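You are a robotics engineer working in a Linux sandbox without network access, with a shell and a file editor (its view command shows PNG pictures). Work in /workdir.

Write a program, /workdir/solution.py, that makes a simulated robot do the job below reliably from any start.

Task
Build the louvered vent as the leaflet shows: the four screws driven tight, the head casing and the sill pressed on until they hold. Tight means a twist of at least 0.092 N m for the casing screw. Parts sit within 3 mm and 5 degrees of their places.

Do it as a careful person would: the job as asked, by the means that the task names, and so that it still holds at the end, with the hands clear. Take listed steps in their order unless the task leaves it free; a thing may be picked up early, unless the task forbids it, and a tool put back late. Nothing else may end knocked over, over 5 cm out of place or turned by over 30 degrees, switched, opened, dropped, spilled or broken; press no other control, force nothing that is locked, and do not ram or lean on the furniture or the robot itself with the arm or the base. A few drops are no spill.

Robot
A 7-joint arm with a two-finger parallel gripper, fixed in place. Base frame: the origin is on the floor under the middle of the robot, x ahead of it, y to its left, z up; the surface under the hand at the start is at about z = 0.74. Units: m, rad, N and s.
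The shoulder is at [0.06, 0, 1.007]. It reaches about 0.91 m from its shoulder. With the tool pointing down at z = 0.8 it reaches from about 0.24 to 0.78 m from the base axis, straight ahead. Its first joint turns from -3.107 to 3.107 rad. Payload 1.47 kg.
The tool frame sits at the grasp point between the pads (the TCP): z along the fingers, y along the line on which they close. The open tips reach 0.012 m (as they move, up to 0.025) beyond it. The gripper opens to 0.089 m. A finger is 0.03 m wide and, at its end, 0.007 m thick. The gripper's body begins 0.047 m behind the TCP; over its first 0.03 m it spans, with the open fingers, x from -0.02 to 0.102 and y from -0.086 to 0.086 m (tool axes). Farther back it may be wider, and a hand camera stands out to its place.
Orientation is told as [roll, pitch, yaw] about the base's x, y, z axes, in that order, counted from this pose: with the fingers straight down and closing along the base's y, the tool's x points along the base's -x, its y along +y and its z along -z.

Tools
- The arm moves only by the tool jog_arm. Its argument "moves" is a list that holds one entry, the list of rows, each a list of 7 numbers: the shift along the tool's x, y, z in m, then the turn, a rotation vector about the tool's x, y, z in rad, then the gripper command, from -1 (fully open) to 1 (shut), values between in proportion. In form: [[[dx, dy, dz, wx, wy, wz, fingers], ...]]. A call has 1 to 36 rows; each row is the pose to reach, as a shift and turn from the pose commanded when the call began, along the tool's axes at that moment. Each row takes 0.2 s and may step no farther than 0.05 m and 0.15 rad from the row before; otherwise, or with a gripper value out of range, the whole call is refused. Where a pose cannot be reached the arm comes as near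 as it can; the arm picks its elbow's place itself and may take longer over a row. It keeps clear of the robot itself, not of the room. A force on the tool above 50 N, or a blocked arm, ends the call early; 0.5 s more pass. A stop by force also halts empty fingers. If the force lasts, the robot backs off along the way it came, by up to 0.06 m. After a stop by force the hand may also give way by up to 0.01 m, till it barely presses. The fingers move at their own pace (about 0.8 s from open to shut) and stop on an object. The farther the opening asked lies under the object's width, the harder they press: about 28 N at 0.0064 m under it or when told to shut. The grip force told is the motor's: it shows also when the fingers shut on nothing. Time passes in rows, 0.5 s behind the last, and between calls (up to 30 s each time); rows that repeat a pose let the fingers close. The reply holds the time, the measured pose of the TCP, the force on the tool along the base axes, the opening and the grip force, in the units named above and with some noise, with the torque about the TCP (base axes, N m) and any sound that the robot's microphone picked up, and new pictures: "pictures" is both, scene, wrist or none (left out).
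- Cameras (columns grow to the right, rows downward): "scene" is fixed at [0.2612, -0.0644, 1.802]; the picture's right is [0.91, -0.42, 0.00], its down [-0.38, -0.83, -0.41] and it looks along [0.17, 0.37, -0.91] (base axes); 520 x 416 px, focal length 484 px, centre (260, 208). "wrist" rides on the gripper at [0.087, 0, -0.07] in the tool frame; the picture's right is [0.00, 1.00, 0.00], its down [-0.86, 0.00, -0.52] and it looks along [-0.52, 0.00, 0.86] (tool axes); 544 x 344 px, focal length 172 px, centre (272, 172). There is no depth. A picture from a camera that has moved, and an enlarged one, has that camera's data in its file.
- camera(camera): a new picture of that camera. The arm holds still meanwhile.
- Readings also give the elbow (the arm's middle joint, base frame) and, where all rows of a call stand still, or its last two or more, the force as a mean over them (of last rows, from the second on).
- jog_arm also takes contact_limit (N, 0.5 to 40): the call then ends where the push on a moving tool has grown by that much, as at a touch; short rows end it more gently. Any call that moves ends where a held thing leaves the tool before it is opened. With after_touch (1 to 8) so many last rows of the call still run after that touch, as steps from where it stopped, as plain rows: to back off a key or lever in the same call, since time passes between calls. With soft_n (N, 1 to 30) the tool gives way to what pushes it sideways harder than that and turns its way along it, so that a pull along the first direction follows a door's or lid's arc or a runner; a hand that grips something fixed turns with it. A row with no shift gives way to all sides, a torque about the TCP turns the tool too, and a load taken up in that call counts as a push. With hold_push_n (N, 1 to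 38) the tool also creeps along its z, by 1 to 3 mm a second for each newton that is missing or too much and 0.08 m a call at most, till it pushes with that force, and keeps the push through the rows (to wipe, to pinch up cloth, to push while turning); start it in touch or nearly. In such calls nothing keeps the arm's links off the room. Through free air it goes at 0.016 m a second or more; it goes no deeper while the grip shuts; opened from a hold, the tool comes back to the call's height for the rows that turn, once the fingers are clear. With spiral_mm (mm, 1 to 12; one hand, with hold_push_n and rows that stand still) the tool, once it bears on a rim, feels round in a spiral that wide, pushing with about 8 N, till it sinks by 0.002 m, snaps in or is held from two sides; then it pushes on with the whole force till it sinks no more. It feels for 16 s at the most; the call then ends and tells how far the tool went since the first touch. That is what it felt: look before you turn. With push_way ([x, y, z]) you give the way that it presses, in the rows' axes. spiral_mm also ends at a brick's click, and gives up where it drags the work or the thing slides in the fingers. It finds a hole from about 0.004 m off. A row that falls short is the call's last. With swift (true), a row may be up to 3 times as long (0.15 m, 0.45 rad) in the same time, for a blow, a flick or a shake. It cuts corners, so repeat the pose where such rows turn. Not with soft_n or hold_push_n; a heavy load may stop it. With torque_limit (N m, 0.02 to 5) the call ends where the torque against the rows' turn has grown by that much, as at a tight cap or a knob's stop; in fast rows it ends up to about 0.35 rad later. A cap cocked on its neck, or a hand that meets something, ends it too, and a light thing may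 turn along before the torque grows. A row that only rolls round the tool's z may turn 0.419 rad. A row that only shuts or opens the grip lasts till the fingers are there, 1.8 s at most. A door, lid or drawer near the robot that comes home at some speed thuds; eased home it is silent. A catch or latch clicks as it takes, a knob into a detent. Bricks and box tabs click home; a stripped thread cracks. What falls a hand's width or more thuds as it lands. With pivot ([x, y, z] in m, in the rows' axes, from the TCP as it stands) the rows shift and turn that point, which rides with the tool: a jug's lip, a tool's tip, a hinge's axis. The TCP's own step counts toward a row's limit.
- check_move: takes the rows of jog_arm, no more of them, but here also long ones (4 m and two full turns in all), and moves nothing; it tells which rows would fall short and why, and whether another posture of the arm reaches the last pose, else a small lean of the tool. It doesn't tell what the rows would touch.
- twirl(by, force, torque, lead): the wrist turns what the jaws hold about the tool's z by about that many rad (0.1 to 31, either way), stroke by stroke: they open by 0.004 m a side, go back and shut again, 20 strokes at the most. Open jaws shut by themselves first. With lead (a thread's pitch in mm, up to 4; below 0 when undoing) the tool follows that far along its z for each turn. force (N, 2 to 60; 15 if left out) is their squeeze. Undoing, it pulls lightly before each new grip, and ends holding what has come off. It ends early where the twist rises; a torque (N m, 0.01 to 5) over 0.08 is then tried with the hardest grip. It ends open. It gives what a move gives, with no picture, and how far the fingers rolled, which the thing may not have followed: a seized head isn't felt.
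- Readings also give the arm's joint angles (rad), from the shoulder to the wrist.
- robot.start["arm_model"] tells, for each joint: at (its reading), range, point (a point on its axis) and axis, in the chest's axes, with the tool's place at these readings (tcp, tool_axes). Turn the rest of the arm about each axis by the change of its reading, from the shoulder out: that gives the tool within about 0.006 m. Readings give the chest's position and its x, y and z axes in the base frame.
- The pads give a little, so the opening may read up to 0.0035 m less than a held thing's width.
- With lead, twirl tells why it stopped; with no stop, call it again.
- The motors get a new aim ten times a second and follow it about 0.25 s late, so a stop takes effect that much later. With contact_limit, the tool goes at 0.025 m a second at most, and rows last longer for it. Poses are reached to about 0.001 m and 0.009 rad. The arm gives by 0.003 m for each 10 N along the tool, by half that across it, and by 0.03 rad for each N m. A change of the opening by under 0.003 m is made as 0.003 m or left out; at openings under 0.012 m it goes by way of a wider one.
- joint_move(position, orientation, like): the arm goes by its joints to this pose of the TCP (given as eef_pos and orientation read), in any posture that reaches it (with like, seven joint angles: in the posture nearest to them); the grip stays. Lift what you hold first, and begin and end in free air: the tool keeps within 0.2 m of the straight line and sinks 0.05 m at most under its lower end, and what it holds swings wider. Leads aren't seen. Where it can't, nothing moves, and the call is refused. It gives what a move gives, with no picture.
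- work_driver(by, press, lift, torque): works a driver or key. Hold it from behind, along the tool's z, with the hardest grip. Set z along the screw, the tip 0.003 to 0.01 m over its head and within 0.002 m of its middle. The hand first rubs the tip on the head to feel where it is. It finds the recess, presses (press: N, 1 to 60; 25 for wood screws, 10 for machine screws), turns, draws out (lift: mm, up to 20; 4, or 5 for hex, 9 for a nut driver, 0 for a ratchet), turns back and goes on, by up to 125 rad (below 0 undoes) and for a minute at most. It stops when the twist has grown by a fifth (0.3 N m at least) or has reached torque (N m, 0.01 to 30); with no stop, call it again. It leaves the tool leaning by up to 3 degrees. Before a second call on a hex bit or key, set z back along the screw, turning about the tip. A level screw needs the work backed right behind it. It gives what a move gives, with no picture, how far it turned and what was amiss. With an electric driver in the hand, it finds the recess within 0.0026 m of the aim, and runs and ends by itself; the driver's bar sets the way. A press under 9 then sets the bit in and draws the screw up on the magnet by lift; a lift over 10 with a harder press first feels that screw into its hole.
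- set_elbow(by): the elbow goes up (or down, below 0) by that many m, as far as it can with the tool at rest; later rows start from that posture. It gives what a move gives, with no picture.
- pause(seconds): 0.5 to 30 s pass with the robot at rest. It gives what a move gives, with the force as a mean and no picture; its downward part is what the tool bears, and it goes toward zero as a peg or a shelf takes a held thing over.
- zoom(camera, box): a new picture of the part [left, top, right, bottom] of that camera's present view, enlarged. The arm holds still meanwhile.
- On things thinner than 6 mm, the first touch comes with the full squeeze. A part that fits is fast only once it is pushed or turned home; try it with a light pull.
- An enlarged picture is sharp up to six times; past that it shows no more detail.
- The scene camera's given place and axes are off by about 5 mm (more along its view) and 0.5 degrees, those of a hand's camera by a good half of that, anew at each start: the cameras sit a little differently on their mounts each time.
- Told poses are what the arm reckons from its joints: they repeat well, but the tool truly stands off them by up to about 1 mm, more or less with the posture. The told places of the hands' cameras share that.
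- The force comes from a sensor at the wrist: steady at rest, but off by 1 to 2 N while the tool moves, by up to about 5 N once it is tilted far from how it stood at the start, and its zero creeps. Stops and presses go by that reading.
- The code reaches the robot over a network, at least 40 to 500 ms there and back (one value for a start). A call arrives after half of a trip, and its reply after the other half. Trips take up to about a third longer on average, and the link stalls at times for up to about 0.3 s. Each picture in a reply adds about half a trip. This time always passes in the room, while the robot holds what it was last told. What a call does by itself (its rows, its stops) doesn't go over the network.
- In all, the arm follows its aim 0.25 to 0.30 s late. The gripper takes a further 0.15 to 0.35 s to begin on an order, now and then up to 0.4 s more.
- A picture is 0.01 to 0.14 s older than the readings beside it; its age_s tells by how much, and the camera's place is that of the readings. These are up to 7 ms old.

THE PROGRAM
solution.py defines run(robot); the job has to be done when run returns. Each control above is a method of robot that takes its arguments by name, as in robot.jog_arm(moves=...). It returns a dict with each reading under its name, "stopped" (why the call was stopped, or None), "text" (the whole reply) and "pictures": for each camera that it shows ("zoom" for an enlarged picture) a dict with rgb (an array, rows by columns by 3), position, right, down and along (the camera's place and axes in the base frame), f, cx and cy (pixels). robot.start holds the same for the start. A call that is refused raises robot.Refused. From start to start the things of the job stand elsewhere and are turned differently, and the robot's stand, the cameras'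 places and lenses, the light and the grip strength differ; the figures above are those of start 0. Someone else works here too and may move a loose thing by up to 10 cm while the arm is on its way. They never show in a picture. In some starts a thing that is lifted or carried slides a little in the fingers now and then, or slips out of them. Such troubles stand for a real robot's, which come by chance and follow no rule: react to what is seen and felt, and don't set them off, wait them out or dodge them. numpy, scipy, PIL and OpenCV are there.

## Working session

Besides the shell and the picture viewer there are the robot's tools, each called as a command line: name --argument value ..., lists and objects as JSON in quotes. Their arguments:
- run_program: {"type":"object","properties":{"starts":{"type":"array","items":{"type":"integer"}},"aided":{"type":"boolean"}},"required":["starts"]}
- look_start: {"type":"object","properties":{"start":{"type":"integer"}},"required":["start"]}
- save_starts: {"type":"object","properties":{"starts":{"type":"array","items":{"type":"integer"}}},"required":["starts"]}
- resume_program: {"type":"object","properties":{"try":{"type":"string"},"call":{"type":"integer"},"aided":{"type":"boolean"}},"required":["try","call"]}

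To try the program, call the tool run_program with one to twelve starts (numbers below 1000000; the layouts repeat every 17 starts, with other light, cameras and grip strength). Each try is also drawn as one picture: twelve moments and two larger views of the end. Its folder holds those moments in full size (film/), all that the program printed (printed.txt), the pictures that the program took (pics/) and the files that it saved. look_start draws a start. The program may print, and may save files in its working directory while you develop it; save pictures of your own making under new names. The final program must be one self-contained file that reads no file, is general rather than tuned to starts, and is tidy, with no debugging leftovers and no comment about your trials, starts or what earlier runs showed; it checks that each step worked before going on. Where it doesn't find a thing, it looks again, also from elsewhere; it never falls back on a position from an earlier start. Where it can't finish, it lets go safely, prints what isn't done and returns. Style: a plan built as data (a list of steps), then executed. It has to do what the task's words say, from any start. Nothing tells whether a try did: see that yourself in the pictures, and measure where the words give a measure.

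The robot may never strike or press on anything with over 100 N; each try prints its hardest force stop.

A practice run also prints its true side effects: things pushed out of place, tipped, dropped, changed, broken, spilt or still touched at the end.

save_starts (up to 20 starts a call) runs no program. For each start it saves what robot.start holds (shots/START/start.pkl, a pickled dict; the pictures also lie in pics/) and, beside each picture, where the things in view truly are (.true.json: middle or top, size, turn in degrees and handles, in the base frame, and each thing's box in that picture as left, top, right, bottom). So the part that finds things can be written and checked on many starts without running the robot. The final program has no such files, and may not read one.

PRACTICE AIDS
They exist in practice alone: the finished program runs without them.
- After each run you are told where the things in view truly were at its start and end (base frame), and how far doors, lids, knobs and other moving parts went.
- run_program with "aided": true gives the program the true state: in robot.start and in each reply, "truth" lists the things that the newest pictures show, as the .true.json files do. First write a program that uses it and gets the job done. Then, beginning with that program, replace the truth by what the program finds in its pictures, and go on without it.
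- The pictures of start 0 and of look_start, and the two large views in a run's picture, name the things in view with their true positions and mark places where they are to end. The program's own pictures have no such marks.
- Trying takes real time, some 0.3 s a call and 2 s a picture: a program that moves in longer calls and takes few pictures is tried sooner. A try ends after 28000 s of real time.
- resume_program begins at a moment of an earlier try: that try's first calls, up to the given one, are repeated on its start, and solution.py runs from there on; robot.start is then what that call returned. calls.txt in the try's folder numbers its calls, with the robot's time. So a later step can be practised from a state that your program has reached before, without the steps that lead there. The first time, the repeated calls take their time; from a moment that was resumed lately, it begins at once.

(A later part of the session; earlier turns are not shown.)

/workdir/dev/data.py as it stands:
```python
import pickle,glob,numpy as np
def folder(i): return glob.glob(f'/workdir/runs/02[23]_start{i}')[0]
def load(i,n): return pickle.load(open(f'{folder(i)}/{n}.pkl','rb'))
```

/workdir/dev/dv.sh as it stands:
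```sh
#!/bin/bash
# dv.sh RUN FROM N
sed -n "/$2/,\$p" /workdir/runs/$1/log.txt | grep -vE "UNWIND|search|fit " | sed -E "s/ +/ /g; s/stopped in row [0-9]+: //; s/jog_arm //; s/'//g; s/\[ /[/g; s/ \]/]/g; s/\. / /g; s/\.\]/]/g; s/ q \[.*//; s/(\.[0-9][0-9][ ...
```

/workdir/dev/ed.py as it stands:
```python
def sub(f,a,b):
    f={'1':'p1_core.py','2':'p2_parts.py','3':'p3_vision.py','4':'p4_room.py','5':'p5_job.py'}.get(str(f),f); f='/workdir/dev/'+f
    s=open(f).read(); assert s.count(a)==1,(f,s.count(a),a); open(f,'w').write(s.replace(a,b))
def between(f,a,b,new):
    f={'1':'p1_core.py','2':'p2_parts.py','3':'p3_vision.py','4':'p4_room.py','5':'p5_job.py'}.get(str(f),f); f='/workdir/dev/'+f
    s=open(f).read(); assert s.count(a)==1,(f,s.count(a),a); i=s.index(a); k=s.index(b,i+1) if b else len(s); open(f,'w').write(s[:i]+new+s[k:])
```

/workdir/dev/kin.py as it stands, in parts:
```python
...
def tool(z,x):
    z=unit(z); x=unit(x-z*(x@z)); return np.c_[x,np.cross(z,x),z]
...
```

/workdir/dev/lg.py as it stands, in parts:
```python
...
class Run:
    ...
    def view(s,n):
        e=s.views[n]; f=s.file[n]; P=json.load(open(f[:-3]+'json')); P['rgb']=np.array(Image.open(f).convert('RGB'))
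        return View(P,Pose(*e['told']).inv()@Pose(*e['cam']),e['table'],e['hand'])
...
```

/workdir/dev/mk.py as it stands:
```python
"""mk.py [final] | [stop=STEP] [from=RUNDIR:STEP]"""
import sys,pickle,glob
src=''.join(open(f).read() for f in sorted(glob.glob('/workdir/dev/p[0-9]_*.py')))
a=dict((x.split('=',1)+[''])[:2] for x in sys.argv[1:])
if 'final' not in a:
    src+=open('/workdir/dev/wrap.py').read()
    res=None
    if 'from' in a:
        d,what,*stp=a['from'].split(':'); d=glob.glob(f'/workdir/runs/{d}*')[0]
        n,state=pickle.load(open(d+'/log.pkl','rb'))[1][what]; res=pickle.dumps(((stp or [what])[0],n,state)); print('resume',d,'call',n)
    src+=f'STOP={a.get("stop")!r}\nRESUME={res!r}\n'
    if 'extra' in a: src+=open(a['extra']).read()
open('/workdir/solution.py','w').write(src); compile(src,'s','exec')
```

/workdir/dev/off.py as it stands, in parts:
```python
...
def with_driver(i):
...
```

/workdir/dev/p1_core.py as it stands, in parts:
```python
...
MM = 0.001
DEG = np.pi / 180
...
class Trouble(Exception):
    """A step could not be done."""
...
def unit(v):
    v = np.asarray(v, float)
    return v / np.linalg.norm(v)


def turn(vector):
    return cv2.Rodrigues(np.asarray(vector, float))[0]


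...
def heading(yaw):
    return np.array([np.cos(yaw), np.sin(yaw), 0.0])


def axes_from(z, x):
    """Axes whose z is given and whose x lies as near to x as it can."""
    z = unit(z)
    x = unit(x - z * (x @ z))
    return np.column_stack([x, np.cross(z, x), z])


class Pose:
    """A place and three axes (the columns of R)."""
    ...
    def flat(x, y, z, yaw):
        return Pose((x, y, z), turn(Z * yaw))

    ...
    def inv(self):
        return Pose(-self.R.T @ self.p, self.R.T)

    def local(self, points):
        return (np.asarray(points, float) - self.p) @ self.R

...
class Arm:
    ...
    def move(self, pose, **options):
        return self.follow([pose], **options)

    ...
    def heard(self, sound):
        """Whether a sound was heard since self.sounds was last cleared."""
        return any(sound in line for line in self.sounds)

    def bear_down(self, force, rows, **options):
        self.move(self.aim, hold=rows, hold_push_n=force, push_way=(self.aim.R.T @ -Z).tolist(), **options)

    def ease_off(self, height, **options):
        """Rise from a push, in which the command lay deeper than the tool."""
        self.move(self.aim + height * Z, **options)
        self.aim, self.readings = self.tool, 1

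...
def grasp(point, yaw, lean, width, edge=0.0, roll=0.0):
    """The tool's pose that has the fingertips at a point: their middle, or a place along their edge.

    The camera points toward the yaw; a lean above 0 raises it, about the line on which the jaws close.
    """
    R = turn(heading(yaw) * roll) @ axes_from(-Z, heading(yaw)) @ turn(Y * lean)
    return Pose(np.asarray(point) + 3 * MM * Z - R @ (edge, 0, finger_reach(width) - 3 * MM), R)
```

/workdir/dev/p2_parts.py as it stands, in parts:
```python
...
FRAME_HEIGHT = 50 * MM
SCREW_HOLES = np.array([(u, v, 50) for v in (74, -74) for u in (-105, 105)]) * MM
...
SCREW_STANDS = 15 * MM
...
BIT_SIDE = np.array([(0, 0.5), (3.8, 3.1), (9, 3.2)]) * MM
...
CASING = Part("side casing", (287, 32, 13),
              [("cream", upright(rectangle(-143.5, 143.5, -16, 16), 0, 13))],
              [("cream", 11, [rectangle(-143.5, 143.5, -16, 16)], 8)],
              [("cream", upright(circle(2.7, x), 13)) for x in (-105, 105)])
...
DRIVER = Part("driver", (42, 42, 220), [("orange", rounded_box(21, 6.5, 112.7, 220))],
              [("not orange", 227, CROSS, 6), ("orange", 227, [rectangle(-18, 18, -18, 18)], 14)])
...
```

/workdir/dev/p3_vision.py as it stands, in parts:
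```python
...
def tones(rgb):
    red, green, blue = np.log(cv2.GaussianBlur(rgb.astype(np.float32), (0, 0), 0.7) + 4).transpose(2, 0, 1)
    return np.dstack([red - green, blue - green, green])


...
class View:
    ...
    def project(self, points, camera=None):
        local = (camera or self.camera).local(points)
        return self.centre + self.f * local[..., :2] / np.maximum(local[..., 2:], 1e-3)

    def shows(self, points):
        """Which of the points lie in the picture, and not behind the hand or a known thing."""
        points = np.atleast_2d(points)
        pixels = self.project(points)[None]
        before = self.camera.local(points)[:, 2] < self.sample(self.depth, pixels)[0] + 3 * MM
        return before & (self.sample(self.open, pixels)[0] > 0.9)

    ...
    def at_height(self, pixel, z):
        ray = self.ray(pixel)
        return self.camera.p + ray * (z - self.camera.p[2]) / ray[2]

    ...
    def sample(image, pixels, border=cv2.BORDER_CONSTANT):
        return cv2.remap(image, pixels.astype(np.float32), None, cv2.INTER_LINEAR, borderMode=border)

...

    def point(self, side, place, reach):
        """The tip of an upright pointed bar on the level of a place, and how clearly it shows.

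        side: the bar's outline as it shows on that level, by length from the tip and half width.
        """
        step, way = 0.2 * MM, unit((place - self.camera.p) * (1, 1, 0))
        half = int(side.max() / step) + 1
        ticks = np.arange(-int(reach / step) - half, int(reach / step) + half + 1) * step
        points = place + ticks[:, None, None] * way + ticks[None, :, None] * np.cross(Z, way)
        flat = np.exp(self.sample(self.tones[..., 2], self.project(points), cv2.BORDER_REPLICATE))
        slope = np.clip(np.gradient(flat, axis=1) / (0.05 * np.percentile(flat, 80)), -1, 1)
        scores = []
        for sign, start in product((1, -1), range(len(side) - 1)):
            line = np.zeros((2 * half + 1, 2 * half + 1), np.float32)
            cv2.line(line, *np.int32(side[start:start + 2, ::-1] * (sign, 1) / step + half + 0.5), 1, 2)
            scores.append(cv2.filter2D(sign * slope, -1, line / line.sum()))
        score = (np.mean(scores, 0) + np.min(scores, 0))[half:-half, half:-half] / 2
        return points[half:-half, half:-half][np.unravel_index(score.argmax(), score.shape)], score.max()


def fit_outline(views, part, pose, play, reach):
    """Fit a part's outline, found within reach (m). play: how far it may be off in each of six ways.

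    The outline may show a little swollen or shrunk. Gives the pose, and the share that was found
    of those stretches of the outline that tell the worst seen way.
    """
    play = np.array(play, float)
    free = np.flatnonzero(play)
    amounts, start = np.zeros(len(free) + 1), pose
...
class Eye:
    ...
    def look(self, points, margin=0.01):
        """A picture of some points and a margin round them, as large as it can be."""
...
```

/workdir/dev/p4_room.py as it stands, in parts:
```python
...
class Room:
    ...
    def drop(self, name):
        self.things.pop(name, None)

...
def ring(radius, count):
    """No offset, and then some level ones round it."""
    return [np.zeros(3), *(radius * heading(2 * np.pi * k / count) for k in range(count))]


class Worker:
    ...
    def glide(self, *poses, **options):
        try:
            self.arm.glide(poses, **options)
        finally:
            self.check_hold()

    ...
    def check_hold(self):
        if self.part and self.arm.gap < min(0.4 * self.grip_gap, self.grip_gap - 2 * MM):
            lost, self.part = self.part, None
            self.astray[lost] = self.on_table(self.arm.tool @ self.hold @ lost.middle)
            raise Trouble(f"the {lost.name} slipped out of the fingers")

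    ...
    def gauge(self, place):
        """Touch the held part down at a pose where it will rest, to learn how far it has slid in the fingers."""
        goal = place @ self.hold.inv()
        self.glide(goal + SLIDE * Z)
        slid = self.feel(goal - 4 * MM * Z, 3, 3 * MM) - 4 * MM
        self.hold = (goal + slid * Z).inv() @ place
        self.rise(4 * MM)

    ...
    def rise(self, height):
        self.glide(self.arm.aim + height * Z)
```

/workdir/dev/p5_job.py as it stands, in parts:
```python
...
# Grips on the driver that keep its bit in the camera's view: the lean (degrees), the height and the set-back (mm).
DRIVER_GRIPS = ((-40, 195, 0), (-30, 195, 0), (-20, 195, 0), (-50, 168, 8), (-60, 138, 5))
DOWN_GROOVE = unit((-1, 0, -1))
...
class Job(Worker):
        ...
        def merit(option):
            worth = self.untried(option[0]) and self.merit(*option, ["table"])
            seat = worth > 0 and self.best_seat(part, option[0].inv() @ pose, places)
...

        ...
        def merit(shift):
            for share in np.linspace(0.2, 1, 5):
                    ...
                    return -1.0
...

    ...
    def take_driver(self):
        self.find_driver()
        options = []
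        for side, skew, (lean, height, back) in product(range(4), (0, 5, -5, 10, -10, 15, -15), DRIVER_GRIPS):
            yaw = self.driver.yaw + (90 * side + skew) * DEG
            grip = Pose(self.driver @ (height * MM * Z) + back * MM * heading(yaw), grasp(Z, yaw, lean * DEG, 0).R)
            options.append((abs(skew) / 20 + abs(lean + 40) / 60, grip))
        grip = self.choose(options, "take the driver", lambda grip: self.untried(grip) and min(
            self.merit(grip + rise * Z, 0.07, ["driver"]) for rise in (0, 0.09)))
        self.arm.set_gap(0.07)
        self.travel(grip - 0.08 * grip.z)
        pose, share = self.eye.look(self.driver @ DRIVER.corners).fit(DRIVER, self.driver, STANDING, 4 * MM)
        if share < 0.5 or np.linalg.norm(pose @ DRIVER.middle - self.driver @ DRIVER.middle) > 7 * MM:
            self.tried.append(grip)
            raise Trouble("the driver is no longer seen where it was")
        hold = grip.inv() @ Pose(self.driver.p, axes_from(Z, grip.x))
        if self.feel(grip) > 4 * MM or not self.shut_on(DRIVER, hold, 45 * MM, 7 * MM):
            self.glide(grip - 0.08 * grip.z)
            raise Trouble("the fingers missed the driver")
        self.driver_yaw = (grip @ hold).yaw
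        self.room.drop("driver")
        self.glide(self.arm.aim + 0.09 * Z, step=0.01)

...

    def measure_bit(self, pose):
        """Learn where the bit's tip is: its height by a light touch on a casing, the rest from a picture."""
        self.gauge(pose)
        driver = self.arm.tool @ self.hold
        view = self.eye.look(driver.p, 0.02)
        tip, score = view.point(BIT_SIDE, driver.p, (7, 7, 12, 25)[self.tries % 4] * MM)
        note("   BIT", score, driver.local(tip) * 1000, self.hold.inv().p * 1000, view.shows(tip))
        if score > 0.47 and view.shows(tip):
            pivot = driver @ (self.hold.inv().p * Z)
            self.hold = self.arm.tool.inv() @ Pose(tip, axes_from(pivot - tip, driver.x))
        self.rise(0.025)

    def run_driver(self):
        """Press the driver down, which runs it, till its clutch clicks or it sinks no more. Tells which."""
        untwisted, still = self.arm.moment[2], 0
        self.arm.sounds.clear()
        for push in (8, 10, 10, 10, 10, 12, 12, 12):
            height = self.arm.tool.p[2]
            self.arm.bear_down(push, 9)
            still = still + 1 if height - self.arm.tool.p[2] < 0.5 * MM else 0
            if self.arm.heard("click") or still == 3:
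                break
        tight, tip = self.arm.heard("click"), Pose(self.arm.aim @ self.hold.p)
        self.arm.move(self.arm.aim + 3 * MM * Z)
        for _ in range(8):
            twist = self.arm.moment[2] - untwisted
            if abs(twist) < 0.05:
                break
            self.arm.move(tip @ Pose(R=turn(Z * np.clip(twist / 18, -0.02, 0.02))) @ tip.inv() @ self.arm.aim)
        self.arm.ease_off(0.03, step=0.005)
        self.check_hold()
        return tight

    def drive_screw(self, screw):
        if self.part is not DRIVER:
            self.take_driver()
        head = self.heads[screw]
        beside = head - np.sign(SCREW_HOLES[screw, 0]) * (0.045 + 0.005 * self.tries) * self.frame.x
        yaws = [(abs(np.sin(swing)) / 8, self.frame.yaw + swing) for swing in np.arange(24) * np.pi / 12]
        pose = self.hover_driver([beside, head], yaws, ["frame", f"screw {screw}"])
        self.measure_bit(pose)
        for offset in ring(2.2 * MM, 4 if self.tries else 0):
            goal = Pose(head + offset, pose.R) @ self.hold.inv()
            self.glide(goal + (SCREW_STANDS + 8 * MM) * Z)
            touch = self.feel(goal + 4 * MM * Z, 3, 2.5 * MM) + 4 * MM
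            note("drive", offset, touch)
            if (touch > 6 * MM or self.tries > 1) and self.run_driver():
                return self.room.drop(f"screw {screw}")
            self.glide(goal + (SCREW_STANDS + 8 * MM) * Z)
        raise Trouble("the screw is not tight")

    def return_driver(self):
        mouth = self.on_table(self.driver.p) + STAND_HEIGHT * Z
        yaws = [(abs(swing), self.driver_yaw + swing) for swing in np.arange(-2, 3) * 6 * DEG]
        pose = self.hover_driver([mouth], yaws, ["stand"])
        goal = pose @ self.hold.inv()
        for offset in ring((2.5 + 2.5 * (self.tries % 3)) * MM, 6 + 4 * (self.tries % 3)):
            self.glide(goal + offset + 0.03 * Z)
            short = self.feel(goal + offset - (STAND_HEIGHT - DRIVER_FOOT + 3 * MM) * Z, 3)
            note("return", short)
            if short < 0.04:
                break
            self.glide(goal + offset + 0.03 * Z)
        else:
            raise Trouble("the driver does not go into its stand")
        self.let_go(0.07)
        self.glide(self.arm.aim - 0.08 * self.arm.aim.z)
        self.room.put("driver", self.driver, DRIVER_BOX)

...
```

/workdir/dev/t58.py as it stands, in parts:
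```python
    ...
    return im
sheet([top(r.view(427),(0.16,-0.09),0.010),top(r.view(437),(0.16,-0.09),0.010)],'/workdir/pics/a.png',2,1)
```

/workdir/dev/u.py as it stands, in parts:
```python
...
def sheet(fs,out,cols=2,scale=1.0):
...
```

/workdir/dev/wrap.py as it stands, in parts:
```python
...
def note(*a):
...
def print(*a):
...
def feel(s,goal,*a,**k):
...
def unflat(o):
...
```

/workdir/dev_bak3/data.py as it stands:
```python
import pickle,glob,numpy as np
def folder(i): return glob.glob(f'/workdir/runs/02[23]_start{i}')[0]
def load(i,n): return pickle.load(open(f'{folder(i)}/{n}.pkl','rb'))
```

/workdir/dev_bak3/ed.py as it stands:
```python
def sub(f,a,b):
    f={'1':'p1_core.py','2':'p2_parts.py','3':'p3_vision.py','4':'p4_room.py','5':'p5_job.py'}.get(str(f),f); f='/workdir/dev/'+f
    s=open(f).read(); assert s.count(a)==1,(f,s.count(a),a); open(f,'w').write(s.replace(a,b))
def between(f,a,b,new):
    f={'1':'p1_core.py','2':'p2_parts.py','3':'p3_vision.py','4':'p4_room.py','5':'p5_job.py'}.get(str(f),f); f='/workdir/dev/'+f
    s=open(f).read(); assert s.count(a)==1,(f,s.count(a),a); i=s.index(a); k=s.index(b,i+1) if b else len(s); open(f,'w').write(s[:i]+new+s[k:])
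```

```bash
cd /workdir/dev; cat > t_lean.py <<'E'
import sys; sys.argv=['x']
exec(open('/workdir/dev/off.py').read())
for i in range(17):
    j=with_driver(i); out=[]
    for lean,height,back in DRIVER_GRIPS[:3]:
        best=-1
        for side,skew in product(range(4),(0,10,-10)):
            yaw=j.driver.yaw+(90*side+skew)*DEG
            grip=Pose(j.driver@(height*MM*Z)+back*MM*heading(yaw),grasp(Z,yaw,lean*DEG,0).R)
            m=min(j.merit(grip+r*Z,0.07,["driver"]) for r in (0,0.09))
            if m>best: best,g=m,grip
        hold=g.inv()@Pose(j.driver.p,axes_from(Z,g.x)); ms=[]
        j.part,j.hold=DRIVER,hold
        for h in SCREW_HOLES:
            head=j.frame@(h+CASING.height*Z)
            ms.append(max(min(j.merit(Pose.flat(*(head+d*Z),y)@hold.inv(),0.042,["frame","driver","litter"]) for d in (0,0.045)) for y in np.arange(12)*np.pi/6))
        j.part=None
        out.append('%4d: take %.2f screws %.2f'%(lean,best,min(ms)))
    print(i,' | '.join(out))
E
python3 t_lean.py
```

```text
0  -40: take 1.00 screws 1.00 |  -30: take 1.00 screws 1.00 |  -20: take 0.44 screws 1.00
1  -40: take 1.00 screws 1.00 |  -30: take 1.00 screws 1.00 |  -20: take 1.00 screws 1.00
2  -40: take -1.00 screws 1.00 |  -30: take -1.00 screws 1.00 |  -20: take -1.00 screws 1.00
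3  -40: take 1.00 screws 1.00 |  -30: take 1.00 screws 1.00 |  -20: take 1.00 screws 1.00
4  -40: take 1.00 screws 1.00 |  -30: take 1.00 screws 1.00 |  -20: take 1.00 screws 1.00
5  -40: take 1.00 screws 1.00 |  -30: take 1.00 screws 1.00 |  -20: take -1.00 screws 1.00
6  -40: take 1.00 screws 1.00 |  -30: take 1.00 screws 1.00 |  -20: take 1.00 screws 1.00
7  -40: take 1.00 screws 1.00 |  -30: take 1.00 screws 1.00 |  -20: take -1.00 screws 1.00
8  -40: take 0.80 screws 1.00 |  -30: take 1.00 screws 1.00 |  -20: take 1.00 screws 1.00
9  -40: take 1.00 screws 1.00 |  -30: take 1.00 screws 1.00 |  -20: take 1.00 screws 1.00
10  -40: take 0.57 screws 1.00 |  -30: take 0.93 screws 1.00 |  -20: take 0.68 screws 1.00
11  -40: take 1.00 screws 1.00 |  -30: take 1.00 screws 1.00 |  -20: take -1.00 screws 1.00
12  -40: take 1.00 screws 1.00 |  -30: take 1.00 screws 1.00 |  -20: take 1.00 screws 1.00
13  -40: take 1.00 screws 1.00 |  -30: take 1.00 screws 1.00 |  -20: take 1.00 screws 1.00
14  -40: take 1.00 screws 1.00 |  -30: take 0.98 screws 1.00 |  -20: take -1.00 screws 1.00
15  -40: take 1.00 screws 1.00 |  -30: take 1.00 screws 1.00 |  -20: take 1.00 screws 1.00
16  -40: take 0.85 screws 1.00 |  -30: take 0.26 screws 1.00 |  -20: take -1.00 screws 1.00
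```

```bash
cd /workdir/dev; cat > t_bit.py <<'E'
import sys,re; sys.argv=['x']
exec(open('/workdir/dev/off.py').read())
def smap(self, side, place, reach):
    step, way = 0.2 * MM, unit((place - self.camera.p) * (1, 1, 0))
    half = int(side.max() / step) + 1
    ticks = np.arange(-int(reach / step) - half, int(reach / step) + half + 1) * step
    across = np.arange(-int(0.008 / step) - half, int(0.008 / step) + half + 1) * step
    points = place + ticks[:, None, None] * way + across[None, :, None] * np.cross(Z, way)
    flat = np.exp(self.sample(self.tones[..., 2], self.project(points), cv2.BORDER_REPLICATE))
    slope = np.clip(np.gradient(flat, axis=1) / (0.05 * np.percentile(flat, 80)), -1, 1)
    scores = []
    for sign, start in product((1, -1), range(len(side) - 1)):
        line = np.zeros((2 * half + 1, 2 * half + 1), np.float32)
        cv2.line(line, *np.int32(side[start:start + 2, ::-1] * (sign, 1) / step + half + 0.5), 1, 2)
        scores.append(cv2.filter2D(sign * slope, -1, line / line.sum()))
    score = (np.mean(scores, 0) + np.min(scores, 0))[half:-half, half:-half] / 2
    return points[half:-half, half:-half],score
res=[];ims=[]
for d in sorted(glob.glob('/workdir/runs/05[3-9]_*')+glob.glob('/workdir/runs/061_*')):
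    try: txt=open(d+'/log.txt').read()
    except: continue
    ns=[int(m) for m in re.findall(r'\[(\d+)\]\s+BIT',txt)][:6]
    if not ns: continue
    r=Run(d.split('/')[-1]); 
    k=[k for k in r.saved if k.startswith('drive')]
    if not k: continue
    j=unflat(r.saved[k[0]][1]); level=j.frame.p[2]+FRAME_HEIGHT+CASING.height+0.004
    for n in ns:
        try: v=r.view(n)
        except Exception as e: continue
        place=v.at_height(np.array([272,150.]),level)
        P,S=smap(v,BIT_SIDE,place,0.035); S=S*v.shows(P.reshape(-1,3)).reshape(S.shape)
        i=np.unravel_index(S.argmax(),S.shape); a=S[i]; far=np.linalg.norm(P-P[i],axis=-1)>0.004
        b=S[far].max(); res.append((a,b,d.split('/')[-1],n))
        im=v.rgb.copy(); cv2.drawMarker(im,tuple(np.int32(v.project(P[i]))),(255,0,255),0,12); cv2.putText(im,'%.2f %.2f %s'%(a,b,d[-11:]),(130,330),0,0.8,(255,255,0),2); ims.append((a,im[:,120:424]))
res.sort(); print(len(res)); print([('%.2f'%a,'%.2f'%b) for a,b,*_ in res[:50]]); print('max second',sorted([round(b,2) for a,b,*_ in res])[-20:])
ims.sort(key=lambda x:x[0]); sheet([im for a,im in ims[:24]],'/workdir/pics/a.png',8,0.6)
E
python3 t_bit.py
```

```text
121
[('0.19', '0.18'), ('0.26', '0.23'), ('0.28', '0.26'), ('0.29', '0.28'), ('0.31', '0.25'), ('0.32', '0.29'), ('0.34', '0.34'), ('0.34', '0.29'), ('0.34', '0.28'), ('0.35', '0.31'), ('0.36', '0.30'), ('0.37', '0.26'), ('0.38', '0.36'), ('0.38', '0.37'), ('0.39', '0.31'), ('0.41', '0.28'), ('0.41', '0.39'), ('0.41', '0.39'), ('0.42', '0.36'), ('0.42', '0.39'), ('0.43', '0.31'), ('0.44', '0.36'), ('0.44', '0.39'), ('0.44', '0.34'), ('0.45', '0.31'), ('0.45', '0.41'), ('0.49', '0.36'), ('0.50', '0.40'), ('0.50', '0.50'), ('0.51', '0.27'), ('0.52', '0.36'), ('0.52', '0.49'), ('0.52', '0.45'), ('0.53', '0.36'),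 ('0.54', '0.31'), ('0.55', '0.29'), ('0.56', '0.34'), ('0.56', '0.28'), ('0.57', '0.54'), ('0.57', '0.33'), ('0.58', '0.33'), ('0.58', '0.38'), ('0.58', '0.39'), ('0.60', '0.40'), ('0.60', '0.43'), ('0.60', '0.34'), ('0.61', '0.26'), ('0.61', '0.42'), ('0.62', '0.52'), ('0.63', '0.39')]
max second [np.float32(0.46), np.float32(0.46), np.float32(0.46), np.float32(0.46), np.float32(0.47), np.float32(0.47), np.float32(0.47), np.float32(0.47), np.float32(0.47), np.float32(0.47), np.float32(0.47), np.float32(0.47), np.float32(0.48), np.float32(0.48), np.float32(0.49), np.float32(0.49), np.float32(0.5), np.float32(0.52), np.float32(0.52), np.float32(0.54)]
```

View /workdir/pics/a.png

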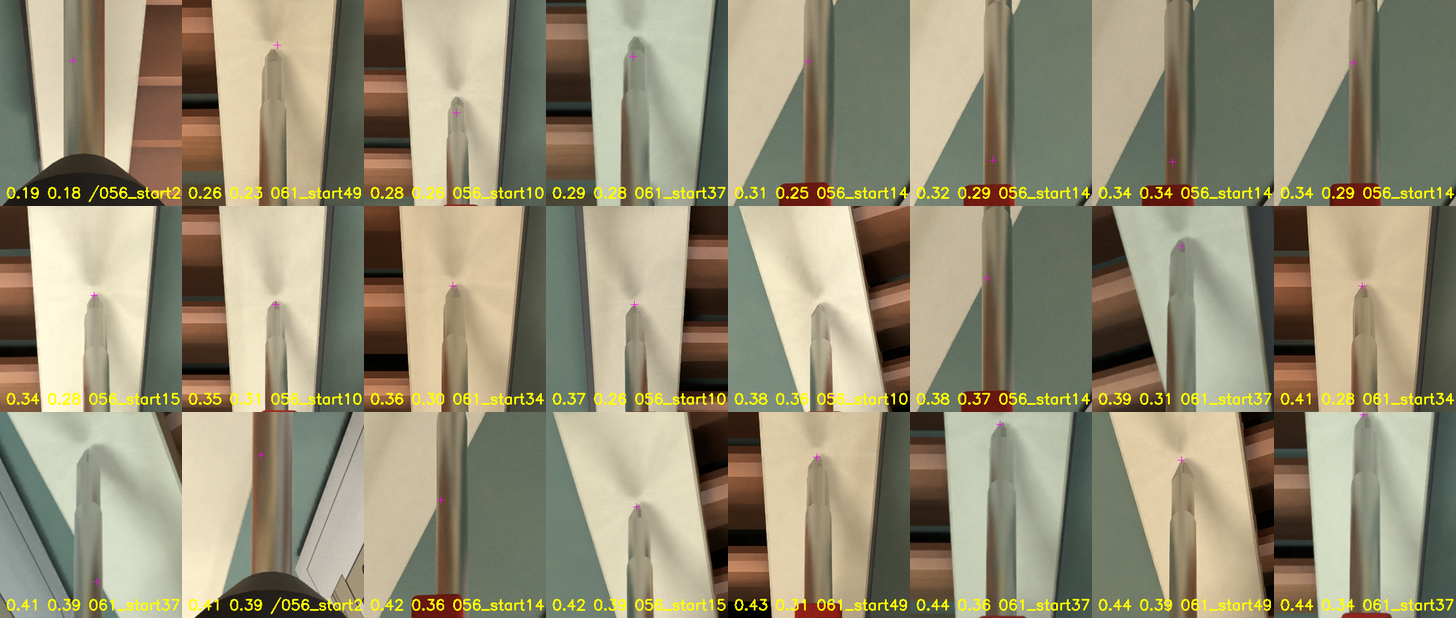

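```bash
cd /workdir/dev; cat > x_v.py <<'E'
def rd(self):
    note('unloaded',self.arm.force,self.arm.moment*100)
    self.arm.sounds.clear()
    for push in (8, 10, 10, 10, 10, 12, 12, 12):
        self.arm.bear_down(push, 9)
        if self.arm.heard("click"): break
    STATE['verbose']=True
    self.arm.move(self.arm.aim + 4.5 * MM * Z)
    tip = Pose(self.arm.aim @ self.hold.p)
    for k in range(14):
        self.arm.move(tip @ Pose(R=turn(Z * 0.008)) @ tip.inv() @ self.arm.aim)
        if self.arm.moment[2]<-0.05: break
    self.arm.move(self.arm.aim + 0.012 * Z, step=2 * MM, contact_limit=3)
    self.arm.ease_off(0.02,step=0.005)
    STATE['verbose']=False
    return True
Job.run_driver=rd
def mb(self,pose):
    self.gauge(pose)
    for k in range(3):
        driver = self.arm.tool @ self.hold
        view = self.eye.look(driver.p, 0.02)
        tip, score = view.point(BIT_SIDE, driver.p, 12 * MM)
        note("   BIT", score, driver.local(tip) * 1000, self.hold.inv().p * 1000, view.shows(tip))
        self.rise(0.008)
Job.measure_bit=mb
E
python3 mk.py "from=061_start37:drive screw 2" "stop=put the driver back" extra=x_v.py
```

```text
resume /workdir/runs/061_start37 call 471
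```

resume_program --try "061_start37" --call 471

```text
start 37: the program ran to its end; ended at 1021 s after 75 calls; force stops 0; side effects: vent drivers power is still touched; picture: runs/064_start37/film.png
truly, at the start (base frame, m): louver slat middle [0.197, 0.409, 0.774], turned 45.0 degrees; louver slat middle [0.216, 0.428, 0.774], turned 45.0 degrees; louver slat middle [0.236, 0.448, 0.774], turned 45.0 degrees; louver slat middle [0.256, 0.468, 0.774], turned 45.0 degrees; louver slat middle [0.276, 0.488, 0.774], turned 45.0 degrees; louver slat middle [0.296, 0.508, 0.774], turned 45.0 degrees; louver slat middle [0.315, 0.527, 0.774], turned 45.0 degrees; louver slat middle [0.335, 0.547, 0.774], turned 45.0 degrees; louver slat middle [0.355, 0.567, 0.774], turned 45.0 degrees; side casing middle [0.298, 0.242, 0.746], turned -41.0 degrees; side casing middle [0.408, 0.248, 0.746], turned -44.0 degrees; head casing middle [0.598, 0.069, 0.755], turned -34.0 degrees; dark sill middle [0.7, 0.01, 0.753], turned -43.0 degrees; casing screw middle [0.879, -0.081, 0.743], turned 13.0 degrees; casing screw middle [0.808, -0.049, 0.743], turned -38.0 degrees; vent frame middle [0.534, 0.322, 0.769], turned -45.0 degrees
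truly, at the end (base frame, m): louver slat middle [0.455, 0.402, 0.767], turned -45.0 degrees; louver slat middle [0.613, 0.243, 0.767], turned -45.0 degrees; louver slat middle [0.594, 0.263, 0.767], turned -45.0 degrees; louver slat middle [0.573, 0.282, 0.767], turned -45.0 degrees; louver slat middle [0.553, 0.302, 0.767], turned -45.0 degrees; louver slat middle [0.534, 0.322, 0.767], turned -45.0 degrees; louver slat middle [0.514, 0.342, 0.767], turned -45.0 degrees; louver slat middle [0.495, 0.362, 0.767], turned -45.0 degrees; louver slat middle [0.475, 0.382, 0.767], turned -45.0 degrees; side casing middle [0.482, 0.27, 0.796], turned -45.0 degrees; side casing middle [0.587, 0.374, 0.796], turned -45.0 degrees; head casing middle [0.598, 0.069, 0.755], turned -34.0 degrees; dark sill middle [0.7, 0.01, 0.753], turned -43.0 degrees; casing screw middle [0.661, 0.3, 0.793], turned -120.0 degrees; electric cross screwdriver middle [0.558, 0.197, 0.977], turned 32.0 degrees; way bar (green end pushed in: it drives in; red: o middle [0.561, 0.192, 0.927], slid to 0.005 (shut -0.005, open 0.005)
truly, parts that move: way bar (green end pushed in: it drives in; red: o slides from -5 (shut) to 5 (open) mm: 5 at the start, 5 to 5 on the way, 5 at the end
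[546] Not done: put the driver back and the steps after it
```

```bash
cd /workdir/dev; W=150 ./dv.sh 064_start37 "== drive screw 2" 120 | grep -v "feel\|hp:"; S=0.6 python3 lg.py 3 064_start37 471-700
```

```text
[471] == drive screw 2 t None
[474] {cl: 3} touch F [0.0, -0.8, -2.8] M [0.18, -0.08, -0.06] gap 0.042 z 0.9982
[476] BIT 0.3755 [-1.4 -0 0] [-0 1 195.6] [True]
[478] BIT 0.8242 [1.8 0.8 -0] [-0 1 195.6] [True]
[480] BIT 0.8463 [1.4 0.6 -0] [-0 1 195.6] [True]
[483] {cl: 3} touch F [-0.8, -1.0, -3.7] M [0.12, 0.03, -0.07] gap 0.042 z 1.0098
[483] drive [0 0 0] 0.0116
[483] unloaded [-0.8 -1 -3.7] [12 3 -7]
[488] {} F [-1.6, -0.4, 1.8] M [0.19, 0.19, 0.33] gap 0.042 z 0.9989
[489] {} F [-1.7, -0.8, 2.0] M [0.19, 0.21, 0.3] gap 0.042 z 0.999
[490] {} F [-1.2, -1.0, 2.6] M [0.18, 0.16, 0.07] gap 0.042 z 0.9989
[491] {} F [-1.7, -0.9, 2.9] M [0.13, 0.25, 0.02] gap 0.042 z 0.9989
[492] {} F [-1.4, -0.7, 2.6] M [0.12, 0.2, 0.14] gap 0.042 z 0.9989
[493] {} F [-1.4, -0.9, 2.3] M [0.14, 0.14, 0.13] gap 0.042 z 0.9989
[494] {} [heard: click] F [-1.1, -1.0, 3.0] M [0.13, 0.08, 0.62] gap 0.042 z 0.9989
[495] {} F [-1.2, -0.8, 2.8] M [0.14, 0.15, 0.26] gap 0.042 z 0.9989
[496] {} F [-1.5, -0.9, 3.3] M [0.16, 0.27, 0.07] gap 0.042 z 0.9989
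[497] {} F [-1.1, 0.0, 2.5] M [0.29, 0.15, 0.01] gap 0.042 z 0.9989
[498] {} F [-1.5, -0.7, 2.9] M [0.2, 0.24, -0.03] gap 0.042 z 0.9989
[499] {} F [-1.6, -0.7, 3.2] M [0.18, 0.19, -0.06] gap 0.042 z 0.9989
[500] {cl: 3} F [-0.3, -0.8, -4.0] M [0.17, -0.01, -0.06] gap 0.042 z 1.0084
[501] {} F [-0.2, -0.7, -3.9] M [0.14, 0.0, -0.04] gap 0.042 z 1.0282
[501] == drive screw 3 t 954.1
[504] {cl: 3} touch F [-0.2, -0.9, -3.2] M [0.11, 0.03, -0.07] gap 0.042 z 0.9982
[506] BIT 0.3478 [3.2 0.9 -0] [-0 1 195.6] [True]
[508] BIT 0.4818 [2 0.6 -0] [-0 1 195.6] [True]
[510] BIT 0.7495 [3 0.2 -0] [-0 1 195.6] [True]
[513] {cl: 3} touch F [-1.6, -0.9, -4.1] M [0.16, 0.26, -0.09] gap 0.042 z 1.0099
[513] drive [0 0 0] 0.0116
[513] unloaded [-1.6 -0.9 -4.1] [16 26 -9]
[518] {} F [-0.9, -0.8, -0.8] M [0.15, 0.19, 0.32] gap 0.042 z 0.9991
[519] {} F [-2.6, -1.1, 0.2] M [0.15, 0.37, 0.04] gap 0.042 z 0.9991
[520] {} F [-1.7, -0.7, -0.4] M [0.2, 0.29, -0.03] gap 0.042 z 0.9991
[521] {} F [-2.2, -0.9, 0.2] M [0.17, 0.31, -0.07] gap 0.042 z 0.9991
[522] {cl: 3} touch F [-1.2, -1.0, -4.7] M [0.1, 0.15, -0.05] gap 0.042 z 0.999
[523] {} F [-0.3, -0.9, -4.0] M [0.16, 0.02, -0.09] gap 0.042 z 1.0195
[523] == drive screw 4 t 987.0
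[526] {cl: 3} touch F [0.0, -0.8, -3.5] M [0.16, -0.01, -0.06] gap 0.042 z 0.9981
[528] BIT 0.4150 [1.8 0.8 -0] [-0 1 195.5] [True]
[530] BIT 0.7319 [2 1 -0] [-0 1 195.5] [True]
[532] BIT 0.7648 [2.4 1.3 -0] [-0 1 195.5] [True]
[535] {cl: 3} touch F [-0.8, -1.2, -3.5] M [0.06, 0.11, -0.07] gap 0.042 z 1.011
[535] drive [0 0 0] 0.0128
[535] unloaded [-0.8 -1.2 -3.5] [6 11 -7]
[540] {} F [-1.9, -1.5, -0.1] M [0.01, 0.3, 0.33] gap 0.042 z 0.999
[541] {} F [-1.8, -1.6, 0.1] M [0.04, 0.29, 0.32] gap 0.042 z 0.999
[542] {} F [-2.0, -1.1, -0.5] M [0.16, 0.27, 0.04] gap 0.042 z 0.999
[543] {} F [-1.7, -0.9, -0.5] M [0.21, 0.23, -0.02] gap 0.042 z 0.999
[544] {} F [-1.9, -1.0, -0.4] M [0.18, 0.3, -0.06] gap 0.042 z 0.999
[545] {cl: 3} touch F [-1.5, -0.8, -4.8] M [0.15, 0.2, -0.03] gap 0.042 z 0.999
[546] {} F [-0.6, -0.8, -4.0] M [0.16, 0.0, -0.09] gap 0.042 z 1.0189
[546] == put the driver back t 1020.7
[546] PRINT Not done: put the driver back and the steps after it
```

View /workdir/pics/a.png

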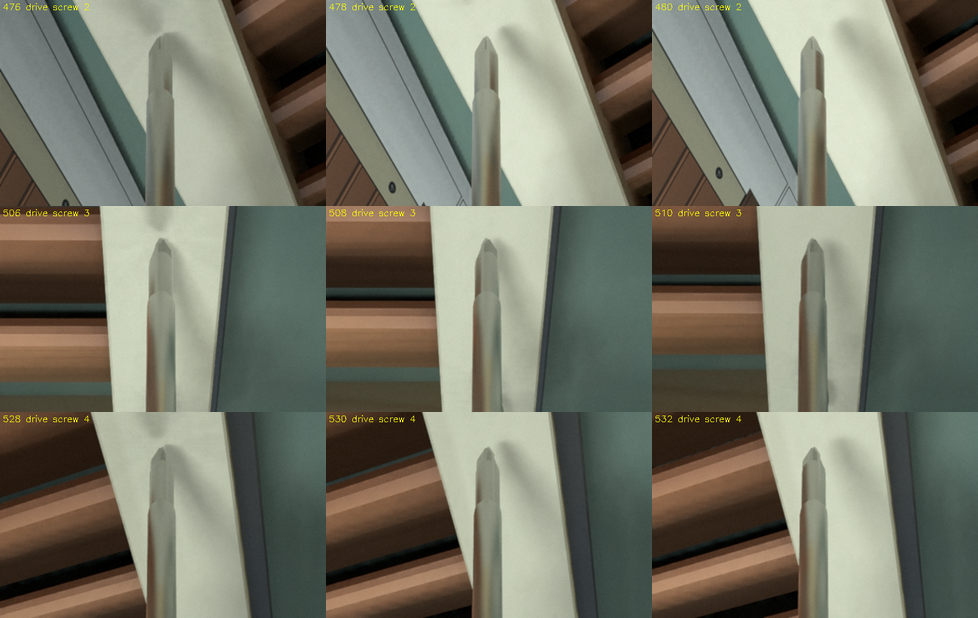

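```bash
cd /workdir/dev; rm -rf ../dev_bak4; cp -r ../dev ../dev_bak4; cat > e_.py <<'E'
from ed import *
sub(5,"DRIVER_GRIPS = ((-40, 195, 0), (-30, 195, 0),","DRIVER_GRIPS = ((-30, 195, 0), (-40, 195, 0),")
sub(5,"abs(lean + 40) / 60","abs(lean + 30) / 60")
between(5,"    def measure_bit(self, pose):","    def drive_screw(self, screw):",'''    def measure_bit(self, pose):
        """Learn where the bit's tip is: its height by a light touch on a casing, the rest from a picture."""
        self.gauge(pose)
        for rise in (0.014, 0.008):
            self.rise(rise)
            driver = self.arm.tool @ self.hold
            tip, score = self.eye.look(driver.p, 0.025).point(BIT_SIDE, driver.p, 0.035, 0.008)
            note("   BIT", score, driver.local(tip) * 1000, self.hold.inv().p * 1000)
            if score > 0.5:
                pivot = driver @ (self.hold.inv().p * Z)
                self.hold = self.arm.tool.inv() @ Pose(tip, axes_from(pivot - tip, driver.x))
                return

    def run_driver(self):
        """Press the driver down, which runs it, till its clutch clicks or it sinks no more. Tells which."""
        self.arm.sounds.clear()
        still = 0
        for push in (8, 10, 10, 10, 10, 12, 12, 12):
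            height = self.arm.tool.p[2]
            self.arm.bear_down(push, 9)
            self.check_hold()
            still = still + 1 if height - self.arm.tool.p[2] < 0.5 * MM else 0
            if self.arm.heard("click") or still == 3:
                break
        return self.arm.heard("click")

    def free_bit(self, unloaded, untwisted):
        """Draw the bit out of a screw. It binds there, and would lift the frame, until push and twist are off it."""
        slack = 0.03
        for _ in range(30):
            push, twist = self.arm.force[2] - unloaded, self.arm.moment[2] - untwisted
            tip = Pose(self.arm.aim @ self.hold.p)
            note("   FREE", push, twist * 100)
            if abs(push) > 2.5:
                self.arm.move(self.arm.aim + np.clip(push / 2.2, -2, 5) * MM * Z)
            elif abs(twist) > slack:
                back = np.copysign(min(0.004 + abs(twist) / 20, 0.025), twist)
                self.arm.move(tip @ Pose(R=turn(Z * back)) @ tip.inv() @ self.arm.aim)
                slack += 0.003
            else:
                stopped = self.arm.move(self.arm.aim + 0.012 * Z, step=2 * MM, contact_limit=3 + max(push, 0))
                if not stopped and self.arm.force[2] > unloaded - 3:
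                    self.arm.ease_off(0.015)
                    return self.check_hold()
                slack = 0
        raise Trouble("the bit sticks in the screw")

''')
between(5,"        for offset in ring(2.2 * MM, 4 if self.tries else 0):","    def return_driver(self):",'''        for offset in ring(2.2 * MM, 4 if self.tries else 0):
            goal = Pose(head + offset, pose.R) @ self.hold.inv()
            self.glide(goal + (SCREW_STANDS + 8 * MM) * Z)
            unloaded, untwisted = self.arm.force[2], self.arm.moment[2]
            touch = self.feel(goal + 4 * MM * Z, 3, 2.5 * MM) + 4 * MM
            note("drive", offset, touch)
            if touch > 6 * MM or self.tries > 1:
                tight = self.run_driver()
                self.free_bit(unloaded, untwisted)
                if tight:
                    return self.room.drop(f"screw {screw}")
            self.glide(goal + (SCREW_STANDS + 8 * MM) * Z)
        raise Trouble("the screw is not tight")

''')
between(3,"    def point(self, side, place, reach):","def fit_outline",'''    def point(self, side, place, *reaches):
        """The tip of an upright pointed bar on the level of a place, and how clearly it shows.

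        side: the bar's outline as it shows on that level, by length from the tip and half width.
        reaches: how far from the place to search, along the line of sight and across it.
        """
        step, way = 0.2 * MM, unit((place - self.camera.p) * (1, 1, 0))
        half = int(side.max() / step) + 1
        along, across = (np.arange(-int(reach / step) - half, int(reach / step) + half + 1) * step for reach in reaches)
        points = place + along[:, None, None] * way + across[None, :, None] * np.cross(Z, way)
        flat = np.exp(self.sample(self.tones[..., 2], self.project(points), cv2.BORDER_REPLICATE))
        slope = np.clip(np.gradient(flat, axis=1) / (0.05 * np.percentile(flat, 80)), -1, 1)
        scores = []
        for sign, start in product((1, -1), range(len(side) - 1)):
            line = np.zeros((2 * half + 1, 2 * half + 1), np.float32)
            cv2.line(line, *np.int32(side[start:start + 2, ::-1] * (sign, 1) / step + half + 0.5), 1, 2)
            scores.append(cv2.filter2D(sign * slope, -1, line / line.sum()))
        score = (np.mean(scores, 0) + np.min(scores, 0))[half:-half, half:-half].ravel() / 2
        points = points[half:-half, half:-half].reshape(-1, 3)
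        score *= self.shows(points)
        best = np.argmax(score - 5 * np.linalg.norm(points - place, axis=1))
        return points[best], score[best]


''')
E
python3 e_.py; grep -n "def sample" -A12 p3_vision.py; python3 mk.py "from=061_start37:drive screw 1" "stop=set the sill on"
```

```text
78:    def sample(image, pixels, border=cv2.BORDER_CONSTANT):
79-        return cv2.remap(image, pixels.astype(np.float32), None, cv2.INTER_LINEAR, borderMode=border)
80-
81-    def flatten(self, image, middle, span, step):
82-        """An image as seen from straight above, on the level of a point, and the points of its cells."""
83-        ticks = np.arange(-int(span / step), int(span / step) + 1) * step
84-        points = middle + ticks[None, :, None] * X + ticks[:, None, None] * Y
85-        blur = 0.4 * step / max(self.pixel_size(middle), 1e-6)
86-        if 0.5 < blur < 10:
87-            image = cv2.GaussianBlur(image, (0, 0), blur)
88-        return self.sample(image, self.project(points)), points
89-
90-    def _flat_likeness(self, material, middle, span, step):
resume /workdir/runs/061_start37 call 444
```

resume_program --try "061_start37" --call 444

```text
start 37: the program ran to its end; ended at 1035 s after 97 calls; force stops 0; side effects: none; picture: runs/065_start37/film.png
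truly, at the start (base frame, m): louver slat middle [0.197, 0.409, 0.774], turned 45.0 degrees; louver slat middle [0.216, 0.428, 0.774], turned 45.0 degrees; louver slat middle [0.236, 0.448, 0.774], turned 45.0 degrees; louver slat middle [0.256, 0.468, 0.774], turned 45.0 degrees; louver slat middle [0.276, 0.488, 0.774], turned 45.0 degrees; louver slat middle [0.296, 0.508, 0.774], turned 45.0 degrees; louver slat middle [0.315, 0.527, 0.774], turned 45.0 degrees; louver slat middle [0.335, 0.547, 0.774], turned 45.0 degrees; louver slat middle [0.355, 0.567, 0.774], turned 45.0 degrees; side casing middle [0.298, 0.242, 0.746], turned -41.0 degrees; side casing middle [0.408, 0.248, 0.746], turned -44.0 degrees; head casing middle [0.598, 0.069, 0.755], turned -34.0 degrees; dark sill middle [0.7, 0.01, 0.753], turned -43.0 degrees; casing screw middle [0.879, -0.081, 0.743], turned 13.0 degrees; casing screw middle [0.808, -0.049, 0.743], turned -38.0 degrees; vent frame middle [0.534, 0.322, 0.769], turned -45.0 degrees
truly, at the end (base frame, m): louver slat middle [0.455, 0.402, 0.767], turned -45.0 degrees; louver slat middle [0.612, 0.242, 0.767], turned -45.0 degrees; louver slat middle [0.593, 0.263, 0.767], turned -45.0 degrees; louver slat middle [0.573, 0.282, 0.767], turned -45.0 degrees; louver slat middle [0.553, 0.302, 0.767], turned -45.0 degrees; louver slat middle [0.534, 0.322, 0.767], turned -45.0 degrees; louver slat middle [0.514, 0.342, 0.767], turned -45.0 degrees; louver slat middle [0.495, 0.362, 0.767], turned -45.0 degrees; louver slat middle [0.475, 0.382, 0.767], turned -45.0 degrees; side casing middle [0.481, 0.27, 0.796], turned -45.0 degrees; side casing middle [0.587, 0.374, 0.796], turned -45.0 degrees; head casing middle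 [0.598, 0.069, 0.755], turned -34.0 degrees; dark sill middle [0.7, 0.01, 0.753], turned -43.0 degrees; casing screw middle [0.66, 0.3, 0.793], turned -119.0 degrees; electric cross screwdriver middle [0.797, 0.175, 0.899], turned -50.0 degrees; way bar (green end pushed in: it drives in; red: o middle [0.793, 0.173, 0.848], slid to 0.005 (shut -0.005, open 0.005)
truly, parts that move: way bar (green end pushed in: it drives in; red: o slides from -5 (shut) to 5 (open) mm: 5 at the start, 5 to 5 on the way, 5 at the end
[541] Not done: set the sill on and the steps after it
```

```bash
cd /workdir/dev; W=110 ./dv.sh 065_start37 "== drive screw 1" 120 | grep -v "feel\|hp:\|cl: 3"; grep -H "slipped" /workdir/runs/0[3-6]*/log.txt | sed 's/.*runs.//; s/.log.txt//; s/PRINT//; s/slipped.*//' 
```

```text
[444] == drive screw 1 t None
[453] shut driver True 42.0 tool z [4 50 -87]
[460] BIT 0.7039 [-0.3 2.4 0] [0 1 196.2]
[462] drive [0 0 0] 0.0119
[466] FREE 10.6000 43.0
[467] FREE 5.3000 41.0
[468] FREE -0.5 41.0
[469] FREE -2.5999 3.0
[470] FREE -1.0 4.0
[471] FREE 0.4000 0.9999
[473] == drive screw 2 t 916.9
[479] BIT 0.8080 [0.2 -1.2 0] [0 1 196.3]
[481] drive [0 0 0] 0.0135
[485] FREE 9.5 45.0
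[486] FREE 5.3000 43.0
[487] FREE 2.5 41.0
[488] FREE 0.7000 3.0000
[490] == drive screw 3 t 947.7
[496] BIT 0.6365 [2.8 0.3 -0] [0 1 195.7]
[498] drive [0 0 0] 0.0138
[502] FREE 10.7 42.0
[503] FREE 3.8 42.0
[504] FREE 1.4 39.0
[505] FREE 0.2999 3.0
[506] {cl: np.float64(3.3)} touch F [0.0, -1.0, -4.5] M [0.11, -0.05, -0.04] gap 0.042 z 0.9995
[506] FREE -0.5 1.9999
[507] FREE 0.3999 0.0
[509] == drive screw 4 t 979.2
[515] BIT 0.7697 [0.2 0 0] [0 1 195.8]
[517] drive [0 0 0] 0.0120
[521] FREE 9.1000 42.0
[522] FREE 3.1 41.0
[523] FREE 1.2000 39.0
[524] FREE -0.1999 15.0
[525] FREE -0.3999 1.9999
[526] FREE 5.8000 0.9999
[527] FREE 0.1000 -1.0000
[528] FREE 0.2000 0.0
[530] == put the driver back t 1012.4
[533] return 0.0562
[536] return 0.0613
[539] return 0.0021
[541] == set the sill on t 1034.6
[541] PRINT Not done: set the sill on and the steps after it
033_start1:[330]  stand screw 1: the screw 
033_start1:[398]  stand screw 2: the screw 
033_start7:[123]  slat 5: the slat 
045_start10:[56]  slat 1: the slat 
045_start10:[141]  slat 4: the slat 
045_start10:[207]  slat 6: the slat 
045_start11:[58]  slat 1: the slat 
045_start11:[141]  slat 4: the slat 
046_start10:[55]  slat 1: the slat 
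046_start10:[98]  slat 2: the slat 
046_start10:[146]  slat 3: the slat 
046_start10:[188]  slat 4: the slat 
046_start10:[230]  slat 5: the slat 
046_start10:[273]  slat 6: the slat 
046_start11:[57]  slat 1: the slat 
046_start11:[117]  slat 2: the slat 
046_start11:[166]  slat 3: the slat 
048_start11:[268]  slat 4: the slat 
048_start11:[310]  slat 5: the slat 
048_start11:[389]  slat 6: the slat 
048_start11:[439]  slat 7: the slat 
051_start10:[316]  slat 7: the slat 
051_start10:[529]  slat 7: the slat 
053_start1:[212]  slat 9: the slat 
058_start32:[378]  stand screw 3: the screw 
061_start34:[248]  near side casing: the side casing 
061_start34:[600]  set the head casing on: the head casing 
061_start38:[74]  slat 2: the slat 
061_start38:[647]  put the driver back: the driver 
061_start38:[668]  set the sill on: the sill 
061_start40:[572]  set the head casing on: the head casing 
061_start46:[421]  stand screw 4: the screw 
061_start46:[586]  set the sill on: the sill 
```

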